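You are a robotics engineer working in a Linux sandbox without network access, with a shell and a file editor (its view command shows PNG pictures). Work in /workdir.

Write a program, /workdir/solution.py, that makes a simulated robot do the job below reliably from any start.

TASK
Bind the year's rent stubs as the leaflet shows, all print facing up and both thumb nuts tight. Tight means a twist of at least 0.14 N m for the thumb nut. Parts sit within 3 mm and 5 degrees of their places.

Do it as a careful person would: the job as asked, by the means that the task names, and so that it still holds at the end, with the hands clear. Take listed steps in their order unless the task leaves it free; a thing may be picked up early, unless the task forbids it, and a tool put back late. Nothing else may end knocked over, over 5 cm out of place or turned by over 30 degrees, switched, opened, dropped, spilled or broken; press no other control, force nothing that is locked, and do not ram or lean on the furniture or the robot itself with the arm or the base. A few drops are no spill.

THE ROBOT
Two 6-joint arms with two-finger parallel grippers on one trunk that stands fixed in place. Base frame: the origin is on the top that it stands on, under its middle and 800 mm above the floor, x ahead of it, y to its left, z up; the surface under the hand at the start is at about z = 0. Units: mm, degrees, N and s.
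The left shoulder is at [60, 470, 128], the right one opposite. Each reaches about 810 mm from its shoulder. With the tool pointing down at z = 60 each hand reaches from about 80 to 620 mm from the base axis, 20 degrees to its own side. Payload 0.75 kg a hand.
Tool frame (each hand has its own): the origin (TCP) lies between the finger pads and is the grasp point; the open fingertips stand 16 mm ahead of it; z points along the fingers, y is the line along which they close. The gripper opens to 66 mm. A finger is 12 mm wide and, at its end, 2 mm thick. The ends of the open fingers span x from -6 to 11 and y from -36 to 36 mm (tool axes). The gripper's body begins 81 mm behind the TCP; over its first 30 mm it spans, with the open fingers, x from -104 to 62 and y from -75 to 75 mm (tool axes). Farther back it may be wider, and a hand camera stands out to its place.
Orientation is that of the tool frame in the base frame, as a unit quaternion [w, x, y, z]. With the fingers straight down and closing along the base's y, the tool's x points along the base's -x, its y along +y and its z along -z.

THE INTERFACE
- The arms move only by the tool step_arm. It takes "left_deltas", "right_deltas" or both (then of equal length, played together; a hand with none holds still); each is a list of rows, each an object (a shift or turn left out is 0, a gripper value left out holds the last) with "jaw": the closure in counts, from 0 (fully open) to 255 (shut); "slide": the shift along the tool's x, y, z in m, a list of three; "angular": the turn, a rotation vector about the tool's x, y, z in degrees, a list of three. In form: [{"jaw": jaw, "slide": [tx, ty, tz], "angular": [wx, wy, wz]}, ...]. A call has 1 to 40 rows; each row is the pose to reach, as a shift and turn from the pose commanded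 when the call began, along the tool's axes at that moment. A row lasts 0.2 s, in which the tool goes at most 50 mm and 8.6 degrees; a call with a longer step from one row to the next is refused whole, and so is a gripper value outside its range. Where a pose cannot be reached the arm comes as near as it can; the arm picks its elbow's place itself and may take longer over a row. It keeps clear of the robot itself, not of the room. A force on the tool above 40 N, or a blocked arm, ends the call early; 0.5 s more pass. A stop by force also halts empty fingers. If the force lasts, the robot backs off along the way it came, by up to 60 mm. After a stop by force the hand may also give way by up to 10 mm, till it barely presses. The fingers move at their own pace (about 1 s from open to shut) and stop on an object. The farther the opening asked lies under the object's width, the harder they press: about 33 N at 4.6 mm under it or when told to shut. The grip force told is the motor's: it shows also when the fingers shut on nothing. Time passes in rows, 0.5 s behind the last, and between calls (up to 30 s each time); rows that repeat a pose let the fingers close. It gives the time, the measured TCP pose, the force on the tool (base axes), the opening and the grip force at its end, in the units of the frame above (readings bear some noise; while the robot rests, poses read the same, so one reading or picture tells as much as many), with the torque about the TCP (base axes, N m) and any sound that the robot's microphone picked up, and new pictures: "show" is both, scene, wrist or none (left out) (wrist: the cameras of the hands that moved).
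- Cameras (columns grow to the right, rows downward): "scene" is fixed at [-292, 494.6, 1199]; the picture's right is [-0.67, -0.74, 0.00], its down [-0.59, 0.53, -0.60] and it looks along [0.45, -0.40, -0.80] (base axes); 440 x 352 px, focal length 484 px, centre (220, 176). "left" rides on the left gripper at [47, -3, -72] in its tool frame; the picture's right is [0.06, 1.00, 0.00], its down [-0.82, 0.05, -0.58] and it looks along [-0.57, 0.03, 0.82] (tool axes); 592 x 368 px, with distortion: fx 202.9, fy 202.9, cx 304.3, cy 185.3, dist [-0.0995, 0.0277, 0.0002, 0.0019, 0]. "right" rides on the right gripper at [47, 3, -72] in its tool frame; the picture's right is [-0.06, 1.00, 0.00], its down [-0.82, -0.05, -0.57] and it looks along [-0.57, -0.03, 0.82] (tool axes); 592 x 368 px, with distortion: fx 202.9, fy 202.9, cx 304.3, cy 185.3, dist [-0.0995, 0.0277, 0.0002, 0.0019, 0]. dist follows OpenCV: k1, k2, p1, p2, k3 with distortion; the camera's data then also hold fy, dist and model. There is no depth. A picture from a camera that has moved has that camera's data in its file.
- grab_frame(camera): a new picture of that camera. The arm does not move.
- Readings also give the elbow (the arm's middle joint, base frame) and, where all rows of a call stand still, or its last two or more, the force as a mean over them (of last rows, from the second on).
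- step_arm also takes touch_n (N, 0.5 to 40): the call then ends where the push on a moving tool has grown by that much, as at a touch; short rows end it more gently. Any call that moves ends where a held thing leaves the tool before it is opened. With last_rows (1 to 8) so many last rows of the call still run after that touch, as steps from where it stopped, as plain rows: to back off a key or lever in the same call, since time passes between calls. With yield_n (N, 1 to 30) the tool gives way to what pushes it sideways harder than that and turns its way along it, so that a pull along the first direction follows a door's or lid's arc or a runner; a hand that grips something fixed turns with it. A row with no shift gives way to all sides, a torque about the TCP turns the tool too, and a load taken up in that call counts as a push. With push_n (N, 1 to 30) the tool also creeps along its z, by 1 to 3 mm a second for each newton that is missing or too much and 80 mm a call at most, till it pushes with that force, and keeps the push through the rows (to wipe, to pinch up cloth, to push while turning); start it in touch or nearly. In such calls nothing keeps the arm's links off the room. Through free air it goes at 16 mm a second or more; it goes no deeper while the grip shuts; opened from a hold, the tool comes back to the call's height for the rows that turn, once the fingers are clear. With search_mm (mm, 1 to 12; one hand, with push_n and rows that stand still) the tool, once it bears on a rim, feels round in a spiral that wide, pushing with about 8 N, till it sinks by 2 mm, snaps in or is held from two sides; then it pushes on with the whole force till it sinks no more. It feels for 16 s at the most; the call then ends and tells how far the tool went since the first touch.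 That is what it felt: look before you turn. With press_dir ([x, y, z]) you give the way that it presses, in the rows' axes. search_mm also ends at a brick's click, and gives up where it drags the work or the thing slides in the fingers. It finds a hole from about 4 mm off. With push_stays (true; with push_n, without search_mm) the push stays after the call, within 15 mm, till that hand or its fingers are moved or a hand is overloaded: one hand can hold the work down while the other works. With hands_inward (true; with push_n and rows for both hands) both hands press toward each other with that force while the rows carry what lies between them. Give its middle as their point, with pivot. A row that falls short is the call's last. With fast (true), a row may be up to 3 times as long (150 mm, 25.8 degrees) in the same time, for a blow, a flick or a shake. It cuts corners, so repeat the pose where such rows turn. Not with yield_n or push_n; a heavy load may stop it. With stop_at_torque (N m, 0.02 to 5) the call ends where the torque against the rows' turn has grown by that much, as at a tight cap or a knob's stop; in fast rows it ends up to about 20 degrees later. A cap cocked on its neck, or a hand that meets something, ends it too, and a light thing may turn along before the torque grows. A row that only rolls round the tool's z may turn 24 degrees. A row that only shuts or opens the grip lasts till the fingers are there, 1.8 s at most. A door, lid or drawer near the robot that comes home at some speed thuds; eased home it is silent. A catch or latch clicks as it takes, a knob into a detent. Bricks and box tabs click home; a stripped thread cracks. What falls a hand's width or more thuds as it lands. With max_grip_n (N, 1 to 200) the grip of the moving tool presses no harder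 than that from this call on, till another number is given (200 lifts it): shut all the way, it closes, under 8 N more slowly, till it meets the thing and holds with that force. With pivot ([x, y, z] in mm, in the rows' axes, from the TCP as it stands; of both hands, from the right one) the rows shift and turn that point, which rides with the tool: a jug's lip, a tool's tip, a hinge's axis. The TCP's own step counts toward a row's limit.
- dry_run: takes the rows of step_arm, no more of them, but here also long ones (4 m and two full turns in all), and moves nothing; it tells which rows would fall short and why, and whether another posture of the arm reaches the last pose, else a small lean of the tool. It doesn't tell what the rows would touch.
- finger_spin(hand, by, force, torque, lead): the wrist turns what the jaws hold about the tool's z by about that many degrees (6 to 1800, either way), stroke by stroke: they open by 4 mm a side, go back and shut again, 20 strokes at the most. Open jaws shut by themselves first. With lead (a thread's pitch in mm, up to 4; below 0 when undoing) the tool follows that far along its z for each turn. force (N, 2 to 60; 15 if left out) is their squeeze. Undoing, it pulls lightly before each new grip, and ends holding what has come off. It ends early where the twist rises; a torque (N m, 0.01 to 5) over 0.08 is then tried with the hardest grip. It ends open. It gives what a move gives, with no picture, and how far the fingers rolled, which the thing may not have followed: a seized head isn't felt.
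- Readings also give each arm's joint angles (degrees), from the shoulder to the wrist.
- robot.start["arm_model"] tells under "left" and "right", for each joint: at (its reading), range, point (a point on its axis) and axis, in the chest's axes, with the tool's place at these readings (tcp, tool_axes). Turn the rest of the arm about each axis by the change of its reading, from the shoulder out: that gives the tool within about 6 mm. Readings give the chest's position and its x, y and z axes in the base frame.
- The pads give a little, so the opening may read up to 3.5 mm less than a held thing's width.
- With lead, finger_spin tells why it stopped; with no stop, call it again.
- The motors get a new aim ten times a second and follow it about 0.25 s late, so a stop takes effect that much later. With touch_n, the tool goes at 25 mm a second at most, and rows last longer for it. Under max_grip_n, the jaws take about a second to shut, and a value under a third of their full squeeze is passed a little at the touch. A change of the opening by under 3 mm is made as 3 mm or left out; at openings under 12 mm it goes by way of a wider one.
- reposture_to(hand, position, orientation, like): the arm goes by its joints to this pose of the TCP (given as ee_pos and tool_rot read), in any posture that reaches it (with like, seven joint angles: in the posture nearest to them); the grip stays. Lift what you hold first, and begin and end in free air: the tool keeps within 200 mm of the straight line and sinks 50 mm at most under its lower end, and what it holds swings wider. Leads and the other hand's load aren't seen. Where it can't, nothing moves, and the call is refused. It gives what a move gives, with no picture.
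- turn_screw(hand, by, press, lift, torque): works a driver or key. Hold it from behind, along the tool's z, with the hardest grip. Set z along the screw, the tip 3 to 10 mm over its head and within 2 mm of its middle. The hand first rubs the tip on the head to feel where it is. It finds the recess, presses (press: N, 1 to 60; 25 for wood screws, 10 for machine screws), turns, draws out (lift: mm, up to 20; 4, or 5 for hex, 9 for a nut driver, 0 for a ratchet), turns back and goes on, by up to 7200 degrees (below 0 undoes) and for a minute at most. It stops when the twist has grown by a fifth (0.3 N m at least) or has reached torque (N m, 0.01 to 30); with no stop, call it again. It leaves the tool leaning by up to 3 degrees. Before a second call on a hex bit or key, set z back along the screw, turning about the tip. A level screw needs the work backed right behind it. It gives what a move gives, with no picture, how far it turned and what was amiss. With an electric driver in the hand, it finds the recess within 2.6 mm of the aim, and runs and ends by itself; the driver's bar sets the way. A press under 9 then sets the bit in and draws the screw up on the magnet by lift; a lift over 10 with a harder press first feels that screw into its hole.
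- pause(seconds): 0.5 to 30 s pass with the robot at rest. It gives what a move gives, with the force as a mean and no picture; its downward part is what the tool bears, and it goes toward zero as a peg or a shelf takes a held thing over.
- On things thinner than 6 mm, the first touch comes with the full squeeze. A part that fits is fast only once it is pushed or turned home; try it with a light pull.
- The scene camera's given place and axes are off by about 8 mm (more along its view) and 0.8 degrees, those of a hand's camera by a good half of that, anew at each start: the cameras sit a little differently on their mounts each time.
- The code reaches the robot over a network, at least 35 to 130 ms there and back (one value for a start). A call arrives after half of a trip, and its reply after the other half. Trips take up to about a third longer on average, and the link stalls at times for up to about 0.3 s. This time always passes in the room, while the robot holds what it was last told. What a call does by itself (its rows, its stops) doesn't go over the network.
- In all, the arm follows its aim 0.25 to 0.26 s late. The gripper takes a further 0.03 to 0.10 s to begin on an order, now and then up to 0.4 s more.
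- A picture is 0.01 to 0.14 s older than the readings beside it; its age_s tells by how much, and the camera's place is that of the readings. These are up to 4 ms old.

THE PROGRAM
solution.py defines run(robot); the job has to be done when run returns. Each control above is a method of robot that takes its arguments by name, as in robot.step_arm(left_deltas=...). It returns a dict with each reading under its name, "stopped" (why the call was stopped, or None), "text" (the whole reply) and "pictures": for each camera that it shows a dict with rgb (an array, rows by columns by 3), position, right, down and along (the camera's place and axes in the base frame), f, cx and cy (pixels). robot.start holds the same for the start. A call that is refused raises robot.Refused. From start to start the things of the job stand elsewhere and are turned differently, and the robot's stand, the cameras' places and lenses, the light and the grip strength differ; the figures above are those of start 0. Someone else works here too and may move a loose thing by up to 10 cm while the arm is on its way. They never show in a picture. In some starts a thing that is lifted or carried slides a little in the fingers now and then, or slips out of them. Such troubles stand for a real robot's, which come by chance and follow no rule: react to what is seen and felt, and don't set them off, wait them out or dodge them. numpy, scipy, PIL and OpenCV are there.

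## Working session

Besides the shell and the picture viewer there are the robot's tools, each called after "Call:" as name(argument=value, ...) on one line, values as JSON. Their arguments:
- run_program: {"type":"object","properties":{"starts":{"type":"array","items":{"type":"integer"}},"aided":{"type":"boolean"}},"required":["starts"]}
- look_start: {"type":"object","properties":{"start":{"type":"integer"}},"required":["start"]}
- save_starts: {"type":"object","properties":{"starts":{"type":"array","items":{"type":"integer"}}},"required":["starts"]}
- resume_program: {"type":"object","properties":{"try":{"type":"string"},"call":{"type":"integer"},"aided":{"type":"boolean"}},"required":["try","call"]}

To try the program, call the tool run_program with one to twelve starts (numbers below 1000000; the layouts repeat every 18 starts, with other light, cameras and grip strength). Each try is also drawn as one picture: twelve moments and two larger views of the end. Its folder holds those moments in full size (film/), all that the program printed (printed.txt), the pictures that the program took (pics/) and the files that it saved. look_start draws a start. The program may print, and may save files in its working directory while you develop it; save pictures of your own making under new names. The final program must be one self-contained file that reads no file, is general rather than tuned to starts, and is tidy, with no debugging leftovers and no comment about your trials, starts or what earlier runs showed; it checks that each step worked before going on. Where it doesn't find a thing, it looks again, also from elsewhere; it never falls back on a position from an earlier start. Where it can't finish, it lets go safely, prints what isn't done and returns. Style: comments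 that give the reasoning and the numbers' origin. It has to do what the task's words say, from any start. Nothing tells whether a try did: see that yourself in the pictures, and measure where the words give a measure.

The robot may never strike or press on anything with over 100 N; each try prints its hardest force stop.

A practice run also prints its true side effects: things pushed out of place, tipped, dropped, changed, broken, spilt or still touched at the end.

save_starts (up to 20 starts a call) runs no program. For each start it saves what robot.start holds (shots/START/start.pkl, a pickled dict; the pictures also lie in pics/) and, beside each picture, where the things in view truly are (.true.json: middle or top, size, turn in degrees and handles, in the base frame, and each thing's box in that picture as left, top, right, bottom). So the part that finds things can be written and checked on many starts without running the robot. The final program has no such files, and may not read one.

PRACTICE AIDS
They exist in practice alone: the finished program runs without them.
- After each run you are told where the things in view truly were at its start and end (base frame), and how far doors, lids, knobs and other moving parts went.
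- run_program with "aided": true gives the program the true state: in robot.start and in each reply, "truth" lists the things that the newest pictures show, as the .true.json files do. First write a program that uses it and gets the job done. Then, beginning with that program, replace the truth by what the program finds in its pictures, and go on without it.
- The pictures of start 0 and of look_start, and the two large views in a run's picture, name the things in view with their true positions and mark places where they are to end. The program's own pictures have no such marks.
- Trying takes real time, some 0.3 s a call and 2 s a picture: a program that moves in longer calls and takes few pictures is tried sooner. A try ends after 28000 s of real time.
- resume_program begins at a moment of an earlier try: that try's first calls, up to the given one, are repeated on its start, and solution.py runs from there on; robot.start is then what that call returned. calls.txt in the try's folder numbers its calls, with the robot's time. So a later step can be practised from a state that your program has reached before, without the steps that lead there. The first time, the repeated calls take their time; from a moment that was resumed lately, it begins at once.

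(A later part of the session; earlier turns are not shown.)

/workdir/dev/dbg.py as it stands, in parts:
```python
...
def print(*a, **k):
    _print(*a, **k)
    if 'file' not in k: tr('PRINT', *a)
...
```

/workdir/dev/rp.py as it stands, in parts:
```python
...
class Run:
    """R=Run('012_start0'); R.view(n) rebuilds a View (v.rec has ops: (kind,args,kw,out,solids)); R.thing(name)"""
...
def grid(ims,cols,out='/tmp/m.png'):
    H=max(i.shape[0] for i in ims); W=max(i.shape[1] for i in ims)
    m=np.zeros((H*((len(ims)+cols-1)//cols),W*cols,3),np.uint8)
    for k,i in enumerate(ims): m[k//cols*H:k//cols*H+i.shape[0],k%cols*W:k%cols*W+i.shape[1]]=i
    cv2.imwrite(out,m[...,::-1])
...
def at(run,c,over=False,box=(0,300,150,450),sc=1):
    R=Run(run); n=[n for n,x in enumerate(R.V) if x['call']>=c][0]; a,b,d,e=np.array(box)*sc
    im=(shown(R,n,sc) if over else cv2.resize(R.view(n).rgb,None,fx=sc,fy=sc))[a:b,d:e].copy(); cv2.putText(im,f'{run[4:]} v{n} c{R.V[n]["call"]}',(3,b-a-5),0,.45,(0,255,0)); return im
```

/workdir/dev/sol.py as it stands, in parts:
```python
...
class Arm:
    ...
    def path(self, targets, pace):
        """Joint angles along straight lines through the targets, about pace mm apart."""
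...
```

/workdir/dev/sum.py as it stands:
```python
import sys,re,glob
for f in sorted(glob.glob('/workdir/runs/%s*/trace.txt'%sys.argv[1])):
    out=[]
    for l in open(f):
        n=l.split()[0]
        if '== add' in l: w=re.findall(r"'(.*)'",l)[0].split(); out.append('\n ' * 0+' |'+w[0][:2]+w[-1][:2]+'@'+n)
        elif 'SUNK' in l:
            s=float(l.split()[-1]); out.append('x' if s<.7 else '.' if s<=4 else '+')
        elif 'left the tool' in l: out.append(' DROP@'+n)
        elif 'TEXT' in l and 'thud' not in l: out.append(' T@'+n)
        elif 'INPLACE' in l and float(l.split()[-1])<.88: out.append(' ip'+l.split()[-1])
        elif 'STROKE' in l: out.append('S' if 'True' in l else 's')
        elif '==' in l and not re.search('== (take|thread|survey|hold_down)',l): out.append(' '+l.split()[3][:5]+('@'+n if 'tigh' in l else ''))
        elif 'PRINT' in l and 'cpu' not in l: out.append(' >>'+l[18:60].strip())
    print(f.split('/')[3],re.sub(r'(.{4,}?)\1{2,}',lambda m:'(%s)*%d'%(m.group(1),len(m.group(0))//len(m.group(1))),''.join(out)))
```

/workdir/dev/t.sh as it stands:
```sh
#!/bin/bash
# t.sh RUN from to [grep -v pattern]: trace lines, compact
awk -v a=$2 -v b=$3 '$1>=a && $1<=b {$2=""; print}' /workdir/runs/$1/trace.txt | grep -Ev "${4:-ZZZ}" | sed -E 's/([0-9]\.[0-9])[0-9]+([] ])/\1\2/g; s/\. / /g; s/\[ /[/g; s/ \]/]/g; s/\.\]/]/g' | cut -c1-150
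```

```bash
cd /workdir; python dev/sum.py 039; python dev/tw.py 039
```

```text
039_start101  fetch sight sight |pibl@67 shift+ |pidi@94+ |yebl@113.+ |yedi@134.+ |grbl@156.+ |grdi@187.+ |blbl@208.+ |bldi@230.+ |coco@260.+ |clba@281 find.+ |rinu@306 find+ |lenu@330 find.+ tight@352ssssssS tight@429sssssssS tight@510S >>The stubs are bound and both thumb nuts ar
039_start112  fetch sight sight |pibl@67 shift+ |pidi@94 DROP@107 |yebl@113.+ |yedi@138.+ |grbl@161.+ |grdi@182+ |blbl@201 DROP@212 ip0 find.+ |bldi@249 DROP@260 find shift find findxx.+ |coco@318+ |clba@339 find.+ |rinu@367 find.........+. put_b find right...+ |lenu@474 find right+ tight@500sssssssS tight@584sssssssS tight@670S >>The stubs are bound and both thumb nuts ar
039_start19  fetch sight sight |pibl@67 shift+ |pidi@94.+ |yebl@115+ |yedi@134.+ |grbl@155.+ |grdi@176 draw_ shift.+ |blbl@211.+ |bldi@233.+ |coco@254+ |clba@273 find.+ |rinu@297 find.+ |lenu@320 find.+ tight@344ssssssS tight@418ssssssS tight@494S >>The stubs are bound and both thumb nuts ar
039_start20  >>X4 fetch sight sight |pibl@67 shift.+ |pidi@97..+ |yebl@128.+ |yedi@149.+ fetch |grbl@180 fetch draw_ shift.+ |grdi@227.+ |blbl@250+ |bldi@269.+ |coco@292.+ |clba@316 findx.+ |rinu@347 findxxx.+ |lenu@397 find.+ fetch tight@429 fetchsssssssS tight@525sssssssS tight@605S >>The stubs are bound and both thumb nuts ar
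039_start21  >>X4 fetch sight sight |pibl@67 shift+ |pidi@95+ |yebl@115.+ |yedi@138.+ fetch |grbl@171 fetch+ |grdi@202.+ |blbl@226.+ |bldi@247+ |coco@268.+ |clba@292 find.+ |rinu@316 find.+ |lenu@339 find.+ fetch tight@371 fetchssssssS tight@463sssssssS tight@554S >>The stubs are bound and both thumb nuts ar
039_start23  fetch sight sight |pibl@67 shift shift.+ |pidi@106x.+ |yebl@140+ |yedi@162.+ |grbl@186+ |grdi@206. |blbl@225.+ |bldi@247+ |coco@267.+ |clba@289 find.+ |rinu@316 find.+ |lenu@339 find.+ tight@364ssssssS tight@441sssssssS tight@527S >>The stubs are bound and both thumb nuts ar
039_start24  fetch sight sight |pibl@67 shift+ |pidi@94.+ |yebl@116.+ |yedi@137+ |grbl@157 DROP@166 find shift.+ |grdi@211+ |blbl@233+ |bldi@253.+ |coco@274x.+ |clba@306 find......xx......x.. put_b find.+ |rinu@431 find+ |lenu@454 find.+ tight@479ssssssS tight@555ssssssS tight@628S >>The stubs are bound and both thumb nuts ar
039_start25  fetch sight sight |pibl@69 shift+ |pidi@97.+ |yebl@119+ |yedi@142.+ |grbl@167+ T@184 |grdi@190( find)*10( put_b find find find find find find find find find find find)*9 put_b find >>Stopped: the green divider couldn't be bro give_
```

View /tmp/m.png

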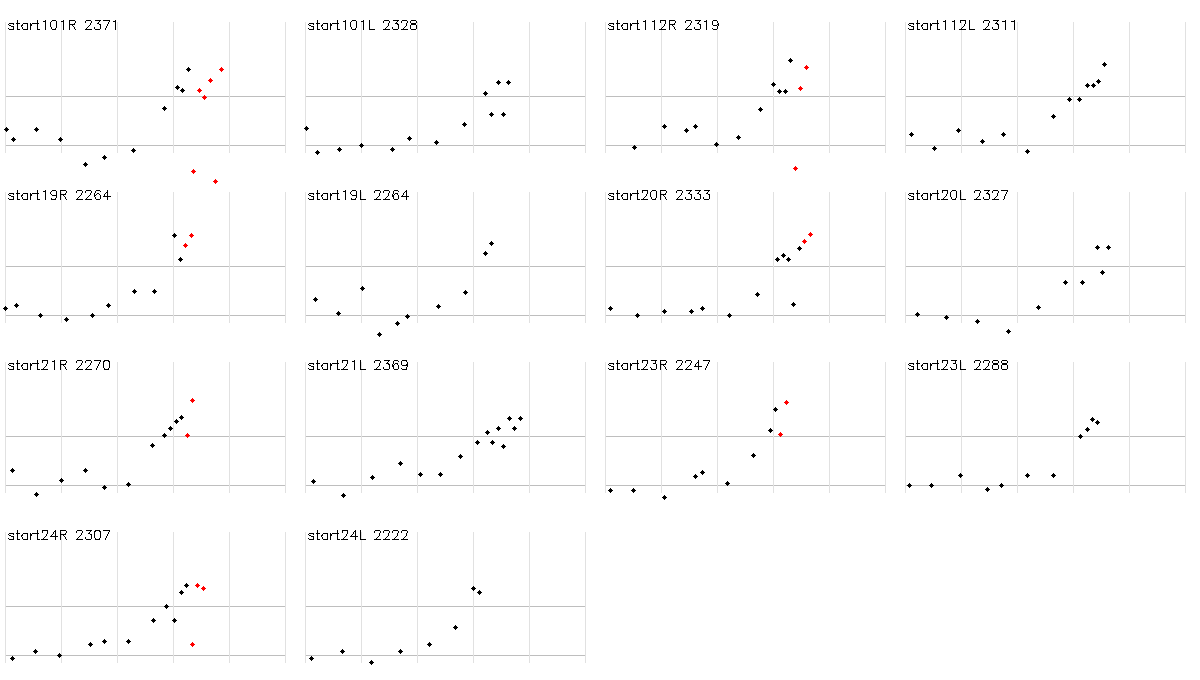

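```bash
cd /workdir && dev/t.sh 039_start25 167 204 "search|CHOICE" | head -60; python - <<'E'
import sys; sys.path.insert(0,'dev')
from rp import *
R=Run('039_start25')
for c in (183,184,185): print(c,R.L[c][2]['text'].replace('\n',' | ')[-420:])
grid([at('039_start25',c,box=(0,330,110,480)) for c in (180,182,185,198,201)],3)
E
```

```text
167  move r [220 -300 180] err [-0.0 -0.4 1.9 0.3 -0.3 -0.0] F [2.9, 5.2, 1.7] w 66.1
167  == add ['green stub block']
167  == take ['left', 'green stub block']
168  move l [393 169 72] err [-1.0 0.0 -0.3 -0.0 -0.0 -0.1] F [-0.8, -0.7, 2.6] w 66.1
169  SPOT v49 green stub block True [390.7 161.6 19.7] yaw -90 tilt [0 -0] share 0.99
171  move l [391 162 41] err [-1.1 -0.4 -0.3 -0.1 -0.2 -0.2] F [1.5, -0.6, 3.7] w 61.9
172  move l [391 162 28] err [-0.8 -0.5 -0.1 -0.0 -0.1 0.0] F [0.5, -0.4, 2.3] w 61.9
173  shut 51.1 21.7
174  move l [391 162 58] err [0.4 0.4 -4.1 0.3 0.2 -0.0] F [-0.2, 0.0, -4.9] w 51.1
175  v50 fit green stub block z 46.9 d [-0.1 0.4 -0.1 -0.2 -0.1 0] share 0.99
175  == thread ['left', 'green stub block', <itertools.cycle object at 0x7fa371058080>]
176  move l [148 26 113] err [-2.9 0.0 2.2 -0.0 0.1 -0.4] F [0.1, -1.4, 2.8] w 51.1
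177  v51 fit green stub block z 107.9 d [0.0 0.0 -0.0 0.2 -0.0 0.0] share 1.00
177  v51 posts [-2 0 -0] [0.7 0.7]
178  move l [205 -30 98] err [1.4 0.8 0.7 -0.1 -0.1 -0.1] F [-0.4, -1.2, 1.8] w 51.1
179  move l [205 -30 97] err [-0.2 1.0 -1.4 0.2 0.0 0.3] F [-3.5, 12.6, -1.9] w 51.1
180  move l [205 -30 97] err [-0.5 0.3 -1.0 0.2 0.0 0.0] F [-0.7, 5.7, -2.3] w 51.1
181  move l [205 -30 89] err [1.3 1.2 -1.8 0.0 -0.0 -0.3] F [-0.5, 1.7, 2.2] w 51.1
182  v52 fit green stub block z 80.3 d [-0.0 -0.0 0.0 -0.2 0.0 -0.0] share 0.98
182  SUNK green stub block 5.8
183  move l [205 -30 51] err [1.4 -3.8 28.0 -2.0 -0.8 -0.3] F [-1.8, 7.9, 24.6] w 51.7
184  TEXT step_arm left hand out of reach, approached as far as the arm can: row 1 (row 1: the arm can't take that pose from this posture; short by 0.
185  move l [207 -34 120] err [-3 7.1 -38.7 0.6 0.1 0.0] F [0.5, 0.0, -4.3] w 59.6
186  move l [204 -27 120] err [-2.6 7.2 -39.5 0.4 0.1 0.1] F [0.4, 0.2, -5.1] w 59.6
188  move l [220 -30 115] err [2.6 0.0 -2.0 0.1 -0.2 0.1] F [-1.5, 4.8, 0.2] w 65.5
189  INPLACE green stub block 1
190  move l [220 300 180] err [1.5 -0.4 0.4 -0.4 -0.1 0.1] F [2.9, -5.2, 2.1] w 65.5
190  == add ['green divider']
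190  == take ['right', 'green divider']
191  move r [220 -301 182] err [-0.1 0 -0.1 -0.0 0.0 0] F [3.3, 4.2, 3.0] w 66.1
193  move r [372 -229 72] err [-0.9 -0.5 0.1 -0 -0.2 -0.1] F [0.6, 0.3, 3.3] w 66.1
194  SPOT v54 green divider True [371.6 -221.3 17.6] yaw -90 tilt [-0 0] share 1.00
196  move r [372 -221 39] err [-1.4 1.4 0.2 -0 -0.0 -0.0] F [0.9, 1.1, 3.5] w 61.9
197  move r [372 -221 39] err [-0.1 -0.6 0.4 -0.1 0.1 -0.1] F [-5.5, -3.5, 0.4] w 61.9
198  move r [372 -221 29] err [-0.6 0.6 -0.2 -0.0 0.0 0.0] F [0.9, 0.3, 3.0] w 61.9
199  shut 51.3 10.7
200  move r [372 -221 59] err [-0.5 0.4 -0.7 -0.1 0.2 0.0] F [-0.5, -0.3, -5.4] w 51.3
201  v55 fit green divider z 48.1 d [0.2 -0 -0.0 0.3 0.1 0.0] share 1.00
201  == thread ['right', 'green divider', <itertools.cycle object at 0x7fa36c720080>]
202  move r [148 -88 113] err [-1.9 -0.4 -0.3 -0.1 -0.0 0.4] F [-0.2, 1.0, 1.9] w 51.3
203  v56 fit green divider z 103.1 d [-0.2 0.0 0.0 -0.0 -0.1 0.0] share 0.96
203  v56 posts None [0.2 0.4]
203  == find ['right', 'green stub block']
204  move r [235 -220 220] err [-1.3 -1.1 0.1 -0.0 0.1 0.3] F [-0.4, -0.7, -5.1] w 51.3
183 5, 0.716, -0.698, 0.016] | right_force: [2.1, 5.4, 2.5] | right_ft_torque: [0.08, -0.01, -0.14] | right_width: 66.1 | right_finger_force: 0.1 | right_joint angles: [47.7, -23.1, 0.0, 122.2, -1.8, 81.6, -43.6] | right_elbow: [16.9, -517.1, 427.0] | left joints allow a turn about the tool's z of: [160.0, -190.0] | chest position: [0.0, 0.1, 128.3] | chest axes: [[1.0, 0.0, 0.0002], [0.0, 1.0, 0.0], [-0.0002, 0.0, 1.0]]
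184 _force: [2.9, 5.0, 1.2] | right_mean force: [2.54, 4.65, 1.77] | right_ft_torque: [0.08, -0.03, -0.09] | right_width: 66.1 | right_finger_force: 0.1 | right_joint angles: [47.7, -23.1, 0.0, 122.2, -1.8, 81.6, -43.6] | right_elbow: [16.9, -517.1, 427.0] | left joints allow a turn about the tool's z of: [160.0, -190.0] | chest position: [0.0, 0.1, 128.3] | chest axes: [[1.0, 0.0, 0.0], [0.0, 1.0, 0.0], [0.0, 0.0, 1.0]]
185 ot: [0.005, 0.716, -0.698, 0.016] | right_force: [2.7, 5.2, 1.8] | right_ft_torque: [0.1, 0.01, -0.11] | right_width: 66.1 | right_finger_force: 0.1 | right_joint angles: [47.7, -23.1, 0.0, 122.2, -1.8, 81.6, -43.6] | right_elbow: [16.9, -517.1, 427.0] | left joints allow a turn about the tool's z of: [160.0, -190.0] | chest position: [0.0, 0.1, 128.3] | chest axes: [[1.0, 0.0, 0.0], [0.0, 1.0, 0.0], [0.0, 0.0, 1.0]]
```

View /tmp/m.png

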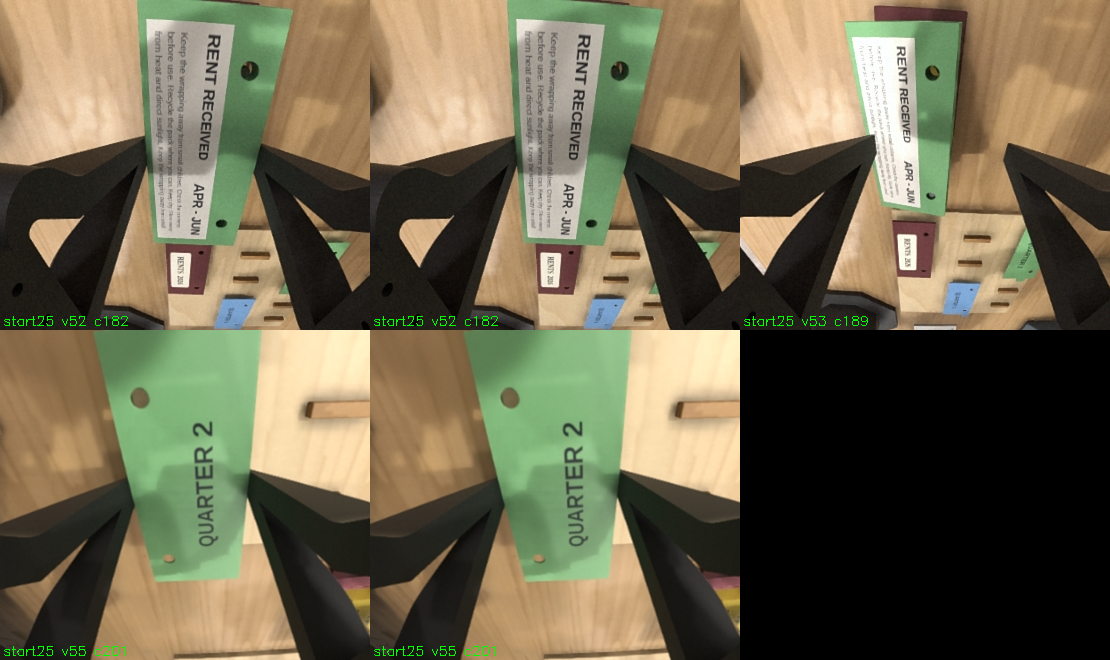

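```bash
cd /workdir && ls && wc -l src/* && cat mk.sh && cat src/a_head.py src/b_things.py
```

```text
__pycache__
dev
mk.sh
pics
runs
shots
solution.py
src
start0
   82 src/a_head.py
  144 src/b_things.py
  246 src/c_arm.py
  295 src/d_vision.py
  813 src/e_job.py
 1580 total
#!/bin/bash
# builds dev/sol.py (clean) and solution.py (with dev/dbg.py unless "final")
cd /workdir; cat src/[a-z]_*.py > dev/sol.py
if [ "$1" = final ]; then cp dev/sol.py solution.py; else cat dev/sol.py dev/dbg.py $1 > solution.py; fi
python -m py_compile solution.py
"""Binds the year's rent stubs."""

from contextlib import suppress
from dataclasses import dataclass, replace
from itertools import cycle, islice, product

import cv2
import numpy as np
from numpy.linalg import inv, norm
from scipy.optimize import least_squares
from scipy.spatial.transform import Rotation


class Stuck(Exception):
    """A step has failed for good; the message says which."""


class Dropped(Exception):
    """What a hand was carrying has left its fingers."""


# ---------------------------------------------------------------- geometry
# Poses are 4 x 4 matrices. Lengths are in mm and angles in degrees.

def pose(shift=(0, 0, 0), turn=(0, 0, 0)):
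    result = np.eye(4)
    result[:3, :3] = cv2.Rodrigues(np.radians(np.array(turn, float)))[0]
    result[:3, 3] = shift
    return result


def turn_of(frame):
    """The rotation vector of a pose."""
    return Rotation.from_matrix(frame[:3, :3]).as_rotvec(degrees=True)


def gap(start, end):
    """Shift and turn from one pose to another, in the base's axes."""
    return np.r_[end[:3, 3] - start[:3, 3], turn_of(end[:3, :3] @ start[:3, :3].T)]


def nudged(frame, shift=(0, 0, 0), turn=(0, 0, 0)):
    """A pose shifted, and turned about its own origin, in the base's axes."""
    result = pose(turn=turn) @ frame
    result[:3, 3] = frame[:3, 3] + shift
    return result


def level(x, y, z, yaw):
    return pose((x, y, z), (0, 0, yaw))


def yaw_of(frame):
    return np.degrees(np.arctan2(frame[1, 0], frame[0, 0]))


def wrapped(angle):
    return (angle + 180) % 360 - 180


def carry(frame, points):
    return np.asarray(points, float) @ frame[:3, :3].T + frame[:3, 3]


def unit(vectors):
    return vectors / (norm(vectors, axis=-1, keepdims=True) + 1e-12)


def box(frame, low, high):
    """A box as a solid: rows [n, d] such that n.p + d <= 0 holds inside."""
    return np.c_[np.r_[np.eye(3), -np.eye(3)], np.r_[np.negative(high), low]] @ inv(frame)


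def meet(points, solids):
    """Whether any of the points lies in any of the solids."""
    return any((points @ solid[:, :3].T + solid[:, 3] < 0).all(1).any() for solid in solids)


DOWN = pose(turn=(0, 180, 0))   # the tool pointing down, seen from a level frame
HALF_TURN = pose(turn=(0, 0, 180))
CIRCLE = np.array([(np.cos(angle), np.sin(angle), 0) for angle in np.radians(range(0, 360, 5))])


# -------------------------------------------------------------- the things
# Sizes were measured in the hand cameras' pictures. A thing's frame lies in the
# middle of its top face, x along it, y toward its holes.

WOOD, GREY, PINK, MAROON, YELLOW, BRASS, GREEN, BLUE = range(8)

BOARD_TOP = 8.0
POST_X, POST_Y = 40.0, 15.0     # posts and holes lie at (+-POST_X, POST_Y)
POST_LENGTH = 69.0              # above the back
NUT_SLIDE, PITCH = 7.4, 0.8     # a nut slides so far down its post, then the M5 thread takes it
TIPS = np.array([(x, POST_Y, POST_LENGTH) for x in (-POST_X, POST_X)])

# A nut's two cylinders: radius, and their ends from the middle of the head. A fallen nut comes to
# rest upright, upside down, or tilted to any side.
NUT_HEAD, NUT_COLLAR = (10.7, 5, -5), (6.3, -5, -9)
NUT_RESTS = [(0, 0), (180, 90), *product((25, 45, 65, 90, 115, 135, 155), range(0, 360, 10))]


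@dataclass(eq=False)
class Thing:
    name: str
    colour: int
    size: tuple                 # length, width, thickness
    top: float                  # height of its top face where it is laid out
    side: int                   # laid out left (1) or right (-1) of the binder
    labels: tuple = ()          # white or grey fields: x from, x to, y from, y to
    tab: tuple = None           # index tab, likewise
    seat: tuple = (0, 0)        # where its middle belongs, over the back
    mirrors: tuple = ()         # colours of its surroundings that it takes on
    pose: np.ndarray = None     # where it was last seen

    @property
    def outline(self):
        length, width, _ = self.size
        return -length / 2, length / 2, -width / 2, width / 2

    @property
    def round(self):
        return self.size[0] == self.size[1]

    @property
    def lies_level(self):
        """Whether it lies as flat and as high as it was laid out."""
        return abs(self.pose[2, 3] - self.top) < 4 and self.pose[2, 2] > np.cos(np.radians(3))

    @property
    def hues(self):
        """Its colour, and those that it passes for in odd light."""
        pairs = [pair for pair in ((PINK, MAROON), (YELLOW, BRASS)) if self.colour in pair]
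        return sum(pairs, (self.colour, *self.mirrors))

    @property
    def symmetric(self):
        """Whether it is the same when turned end for end."""
        return not (self.labels or self.tab)

    @property
    def yaws(self):
        """The turns worth telling apart in a first search."""
        half = 0 if self.round else 90 if self.symmetric else 180
        return -90 + np.arange(-half, half + 1, 6)

    @property
    def holes(self):
        """Their lower ends."""
        holes = (TIPS - (*self.seat, 0)) * (1, 1, 0) - (0, 0, self.size[2])
        return holes[abs(holes[:, 0]) < self.size[0] / 2]

    def corners(self):
        x0, x1, y0, y1 = self.outline
        return np.array([(x, y, 0) for x in (x0, x1) for y in (y0, y1)])

    def solid(self, frame, margin):
        length, width, thickness = self.size
        return box(frame, np.array([-length / 2, -width / 2, -thickness]) - margin,
                   np.array([length / 2, width / 2, 0]) + margin)

    def colours_at(self, x, y):
        """Its look from above, with a rim of wood; -1 where anything may show."""
        def outside(rect):
            return np.max([rect[0] - x, x - rect[1], rect[2] - y, y - rect[3]], axis=0)
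        away = np.hypot(x, y) - self.size[0] / 2 if self.round else outside(self.outline)
        if self.tab:
            away = np.minimum(away, outside(self.tab))
        # Seen at a slant, the side faces cover the ground next to the outline.
        skirt = self.size[2] / 2
        colours = np.where((away > skirt) & (away < skirt + 8), WOOD, -1)
        colours[away <= 0] = self.colour
        for label in self.labels:
            colours[outside(label) <= 0] = GREY
        return colours

    def edges(self, eye):
        """Points where its colour ends as seen from eye, and the outward normals."""
        if self.round:
            normals = CIRCLE[CIRCLE @ eye < self.size[0]]       # a nut's side mirrors other colours
            return normals * self.size[0] / 2, normals
        points, normals = border(self.outline)
        if self.tab:
            clear = (normals[:, 0] < 1) | (points[:, 1] < self.tab[2] - 2) | (points[:, 1] > self.tab[3] + 2)
            tab_points, tab_normals = border(self.tab)
            free = tab_normals[:, 0] > -1
            points, normals = np.r_[points[clear], tab_points[free]], np.r_[normals[clear], tab_normals[free]]
        # A side that faces the eye has the same colour and ends at its lower edge.
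        points[((eye - points) * normals).sum(1) > 0, 2] = -self.size[2]
        for label in self.labels:
            label_points, label_normals = border(label)
            points, normals = np.r_[points, label_points], np.r_[normals, -label_normals]
        return points, normals


class LeafletFoot(Thing):
    """The leaflet's white lower margin, with the riser's wood before and beside it; given a side, only that end."""

    def colours_at(self, x, y):
        beyond = (-self.side * x if self.side else abs(x)) - self.size[0] / 2
        colours = np.where((y > (-4 if self.side else -20)) & (y < 8) & (beyond < 16), WOOD, -1)
        colours[(y >= 0) & (y < 8) & (beyond < 0)] = GREY
        return colours


def border(rect):
    """Points round a rectangle, clear of its blurred corners, and their outward normals."""
    x0, x1, y0, y1 = rect
    xs, ys = (np.linspace(a + 2.5, b - 2.5, int((b - a) / 3)) for a, b in ((x0, x1), (y0, y1)))
    rows = [(x, y, 0, 0, n, 0) for y, n in ((y0, -1), (y1, 1)) for x in xs]
    rows += [(x, y, 0, n, 0, 0) for x, n in ((x0, -1), (x1, 1)) for y in ys]
    return np.hsplit(np.array(rows, float), 2)


def leaflet_order():
    """What goes over the posts, from the bottom up, as the leaflet shows it."""
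    parts = []
    for i, (name, colour) in enumerate((("pink", PINK), ("yellow", YELLOW), ("green", GREEN), ("blue", BLUE))):
        parts.append(Thing(name + " stub block", colour, (120, 52, 11), 19.0, 1, labels=((-54, 54, -23, 7),)))
        parts.append(Thing(name + " divider", colour, (120, 52, 1.6), 16.6, -1,
                           tab=(60, 69, 13 * i - 26, 13 * i - 13)))
    parts.append(Thing("cover", MAROON, (120, 52, 3), 18.0, -1, labels=((-39, 39, -20.8, 3.3),)))
    parts.append(Thing("clamp bar", GREY, (112, 14, 4), 19.0, 1, seat=(0, POST_Y)))
    for name, x in (("right", POST_X), ("left", -POST_X)):
        parts.append(Thing(name + " thumb nut", BRASS, (21.8, 21.8, 14), 22.0, 1, seat=(x, POST_Y)))
    return parts
```

```bash
cd /workdir && cat src/c_arm.py
```

```text
# ----------------------------------------------------------------- the arms

JOINTS = [0, 1, 3, 4, 5, 6]     # the third of the seven readings is no joint
OPENING = 66.0
FINGERTIP = 16.0                # from the TCP along the tool
TRAVEL_HEIGHT = 120.0           # of the TCP: what it holds clears the posts by over 20 mm

# How the true arm differs from its readings, and how much to expect of each: joint
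# offsets, sag per unit of lever, shift of its foot, shift and turn of its camera.
OFFSETS, SAG, FOOT, LENS_SHIFT, LENS_TURN = np.split(np.arange(19), [6, 10, 13, 16])
FAULT_SPREAD = np.r_[1.5, 1.5, 1.5, 3, 3, 4, [0.1] * 4, [6] * 3, [5] * 3, [0.5] * 3]

# Friction keeps a joint still till its aim is PLAY degrees from it (measured by stepping each
# joint to and fro). Gravity shifts that band by BIAS, and by DROOP per unit of lever.
PLAY = np.array([0.26, 0.62, 0.45, 0.08, 0.1, 0.32])
BIAS = np.array([0, 0.25, -0.55, 0, -0.1, 0])
DROOP = np.array([0, 0.16, 0, 0, 0, 0])
LEAD = np.array([BIAS - PLAY, BIAS + PLAY])         # aim less reading, going down and going up


class Arm:
    """One arm, steered by the true pose of its tool rather than by its readings."""

    def __init__(self, robot, name, pair):
        self.robot, self.name, self.pair = robot, name, pair
        self.side = 1 if name == "left" else -1
        start, model = robot.start, robot.start["arm_model"][name]
        chest = pose(start["chest position"])
        chest[:3, :3] = Rotation.from_matrix(np.transpose(start["chest axes"])).as_matrix()
        self.rest = np.array(model["at"])[JOINTS]
        self.limits = np.array(model["range"])[JOINTS]
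        self.pivots = carry(chest, model["point"])[JOINTS]
        self.axes = unit(np.array(model["axis"])[JOINTS]) @ chest[:3, :3].T
        self.rest_tool = chest @ pose(model["tcp"], turn_of(np.transpose(model["tool_axes"])))
        self.clockwise = np.sign(self.axes[5] @ self.rest_tool[:3, 2])      # the last joint's sense
        shot = start["pictures"][name]
        lens_axes = np.transpose([shot["right"], shot["down"], shot["along"]])
        self.lens = inv(self.rest_tool) @ pose(shot["position"], turn_of(lens_axes))
        self.faults = np.zeros(len(FAULT_SPREAD))
        self.lead = LEAD.copy()
        self.idle = []                      # twists read while the wrist rolled clockwise without load
        self.balance = None                 # its camera's white balance
        self.lack = self.sense = None       # of each joint in the last move
        self.held = self.grip = None        # a thing and its pose in the tool
        self.read(start)
        self.aim, self.aim_known = self.aim_for(self.q, 0), False

    def read(self, reply):
        """Joint angles come rounded to 0.1 degree, a millimetre at the tool; the pose refines them."""
        q = np.array(reply[self.name + "_joint angles"])[JOINTS]
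        w, x, y, z = reply[self.name + "_tool_rot"]
        told = pose(reply[self.name + "_ee_pos"], Rotation.from_quat([x, y, z, w]).as_rotvec(degrees=True))
        tool, jacobian = self.chain(q)
        self.q = q + np.linalg.solve(jacobian.T @ jacobian + np.eye(6), jacobian.T @ gap(tool, told))
        self.width = reply[self.name + "_width"]
        self.push, self.twist = reply[self.name + "_force"][2], -told[:3, 2] @ reply[self.name + "_ft_torque"]

    def chain(self, q):
        """The tool of a faultless arm, and its shift and turn per degree of each joint."""
        frame, axes, pivots = np.eye(4), [], []
        for axis, pivot, angle in zip(self.axes, self.pivots, q - self.rest):
            axes.append(frame[:3, :3] @ axis)
            pivots.append(carry(frame, pivot))
            joint = pose(turn=axis * angle)
            joint[:3, 3] = pivot - joint[:3, :3] @ pivot
            frame = frame @ joint
        tool = frame @ self.rest_tool
        return tool, np.c_[np.radians(np.cross(axes, tool[:3, 3] - pivots)), axes].T

    def true_chain(self, q):
        bent = q + self.faults[OFFSETS]
        bent[1:5] += self.faults[SAG] * self.chain(q)[1][2, 1:5]
        tool, jacobian = self.chain(bent)
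        return nudged(tool, self.faults[FOOT]), jacobian

    @property
    def tool(self):
        return self.true_chain(self.q)[0]

    @property
    def wrist(self):
        """How far the tool is rolled clockwise from the middle of its range."""
        return self.clockwise * self.q[5]

    @property
    def mount(self):
        return nudged(self.lens, self.faults[LENS_SHIFT], self.faults[LENS_TURN])

    def joints_for(self, target, q):
        """The readings, near q, at which the tool truly is at target."""
        for _ in range(25):
            tool, jacobian = self.true_chain(q)
            step = np.linalg.solve(jacobian.T @ jacobian + 1e-4 * np.eye(6), jacobian.T @ gap(tool, target))
            q = q + step / max(1, abs(step).max() / 20)
            if abs(step).max() < 0.02:
                break
        return q

    def room(self, target):
        """How many degrees the joints have to spare at target; below 0 if it is out of reach."""
        q = wrapped(self.joints_for(target, self.rest))
        if norm(gap(self.true_chain(q)[0], target)) > 0.5 or q[2] < 25:    # the elbow is straight at 11
            return -1
        return min((q - self.limits[:, 0]).min(), (self.limits[:, 1] - q).min())

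    def call(self, control, **arguments):
        reply = getattr(self.robot, control)(**arguments)
        self.read(reply)
        return reply

    def step(self, rows, **options):
        """False if the call was cut short; both arms then hold the poses that they have."""
        reply = self.call("step_arm", **{self.name + "_deltas": rows}, **options)
        cut_short = reply["stopped"] or "out of reach" in reply["text"]
        if cut_short:
            for arm in self.pair:
                arm.read(reply)
                arm.aim, arm.aim_known = arm.aim_for(arm.q, 0), False
        if self.held and not self.has(self.held):
            raise Dropped
        return not cut_short

    def has(self, thing):
        """Whether the fingers are as far apart as the thing is wide; the pads give by up to 3.5 mm."""
        return -4 < self.width - thing.size[1] < 2.5

    @property
    def askew(self):
        """Whether what it holds has tilted too far to go over a post. A nut's tilt only shows as a shift."""
        return abs(self.grip[0, 3]) > 4 if self.held.round else self.grip[2, 2] > -np.cos(np.radians(12))

    def path(self, targets, pace):
        """Joint angles along straight lines through the targets, about pace mm apart."""
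        path, start = [self.q], self.tool
        targets = [a for a, b in zip(targets, targets[1:]) if norm(gap(a, b)) > 1] + [targets[-1]]
        for target in targets:
            # Roll and tilt are blended apart, so that the roll goes the way the wrist allows.
            change = inv(start) @ target
            roll = np.degrees(np.arctan2(change[1, 0] - change[0, 1], change[0, 0] + change[1, 1]))
            tilt = turn_of(change @ pose(turn=(0, 0, -roll)))
            shift = target[:3, 3] - start[:3, 3]
            unrolled = self.joints_for(nudged(start @ pose(turn=tilt), shift), path[-1])[5]
            roll = self.clockwise * (wrapped(unrolled + self.clockwise * roll) - unrolled)
            count = int(max(norm(shift), 4.5 * np.hypot(norm(tilt), roll)) / pace) + 1
            shares = np.arange(1, count + 1) / count
            if count > 1 and target is targets[-1]:     # ease in, or the joints overshoot
                shares = np.r_[shares[:-1], 1 - 0.4 / count, 1 - 0.1 / count, 1]
            for share in shares:
                frame = start @ pose(turn=share * tilt) @ pose(turn=(0, 0, share * roll))
                path.append(self.joints_for(nudged(frame, share * shift), path[-1]))
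            start = target

    def aim_for(self, q, sense):
        return q + self.lead.mean(0) + sense * np.ptp(self.lead, axis=0) / 2 + DROOP * self.chain(q)[1][2]

    def reset_aim(self):
        """Rows count from the pose last commanded. At the start and after a stop it has to be set anew."""
        self.aim, self.aim_known = self.aim_for(self.q, 0), True
        tool = self.chain(self.aim)[0]
        self.call("reposture_to", hand=self.name, position=list(tool[:3, 3]), like=list(np.insert(self.aim, 2, 0)),
                  orientation=list(np.roll(Rotation.from_matrix(tool[:3, :3]).as_quat(), 1)))

    def move(self, *targets, pace=30, opening=None):
        """Goes through the targets, aiming each joint ahead by its play."""
        path, aims = self.path(targets, pace), []
        sense, turned_at = np.zeros(6), path[0]
        for q in path[1:]:
            # A joint that need not move is aimed at the middle of its play, where it keeps still.
            moved = abs(q - turned_at) > 0.03
            sense, turned_at = np.where(moved, np.sign(q - turned_at), sense), np.where(moved, q, turned_at)
            aim = self.aim_for(q, sense)
            last = aims[-1] if aims else self.aim
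            stride = gap(self.chain(last)[0], self.chain(aim)[0])
            pieces = int(max(norm(stride[:3]) / 48, norm(stride[3:]) / 8.3)) + 1    # a row's limits
            aims += list(np.linspace(last, aim, pieces + 1)[1:])
        for first in range(0, len(aims), 40):
            origin, batch = inv(self.chain(self.aim)[0]), aims[first:first + 40]
            rows, self.aim = [row(origin @ self.chain(aim)[0]) for aim in batch], batch[-1]
            if opening is not None:
                rows[0]["jaw"] = jaw_for(opening)
            if not self.step(rows):
                return False
        self.lack, self.sense = path[-1] - self.q, sense
        return True

    def roll(self, q, wrist):
        """Goes to the joint angles q, a few mm away at most, and rolls the tool there by the last joint.

        The other joints creep to their aims meanwhile, so these are put in the middle of their play.
        """
        origin = inv(self.chain(self.aim)[0])
        self.aim = np.r_[self.aim_for(q, 0)[:5], self.aim[5]]
        first, angle = origin @ self.chain(self.aim)[0], wrist - self.clockwise * self.aim[5]
        self.aim[5] = self.clockwise * wrist
        turns = np.linspace(0, angle, int(abs(angle) / 23) + 2)     # a row that only rolls may turn by 24
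        return self.step([row(first @ pose(turn=(0, 0, turn))) for turn in turns])

    def learn(self, rate):
        """What a joint lacks after a move in free air teaches its play; at the wrist it is mostly noise."""
        if not self.aim_known:
            return
        sides = np.array([np.where(self.sense < 0, 1, 0.4), np.where(self.sense > 0, 1, 0.4)])
        self.lead += rate * sides * self.lack * (0.8, 1, 0.6, 0.3, 0.3, 0.4)
        self.lead = self.lead.clip(LEAD - PLAY - 0.2, LEAD + PLAY + 0.2)

    def settle(self, target, across, height, tries=4):
        """Corrects the tool in free air till it is within so many mm of target."""
        for _ in range(tries):
            error = gap(self.tool, target)
            if norm(error[:2]) + 0.5 * abs(error[5]) < across and abs(error[2]) < height or not self.move(target):
                break
            self.learn(0.6)

    def rise(self, height):
        """The pose straight above the tool, at that height at least."""
        return nudged(self.tool, (0, 0, max(0, height - self.tool[2, 3])))

    def travel(self, target, opening=None):
        """Goes up, across and down."""
        if not self.aim_known:
            self.move(self.rise(TRAVEL_HEIGHT))
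            self.reset_aim()
        over = nudged(target, (0, 0, max(0, TRAVEL_HEIGHT - target[2, 3])))
        if self.move(self.rise(TRAVEL_HEIGHT), over, target, opening=opening):
            self.learn(0.25)

    def shut(self, force, opening=0):
        self.step([{"jaw": jaw_for(opening)}] * 2, max_grip_n=force)

    def open(self, opening=OPENING):
        self.held = None
        self.step([{"jaw": jaw_for(opening)}])

    def look(self):
        return View(self, self.robot.grab_frame(camera=self.name)["pictures"][self.name])


def row(change):
    return {"slide": list(change[:3, 3] / 1000), "angular": list(turn_of(change))}


def jaw_for(opening):
    return int(round(255 * (1 - min(opening, OPENING) / OPENING)))
```

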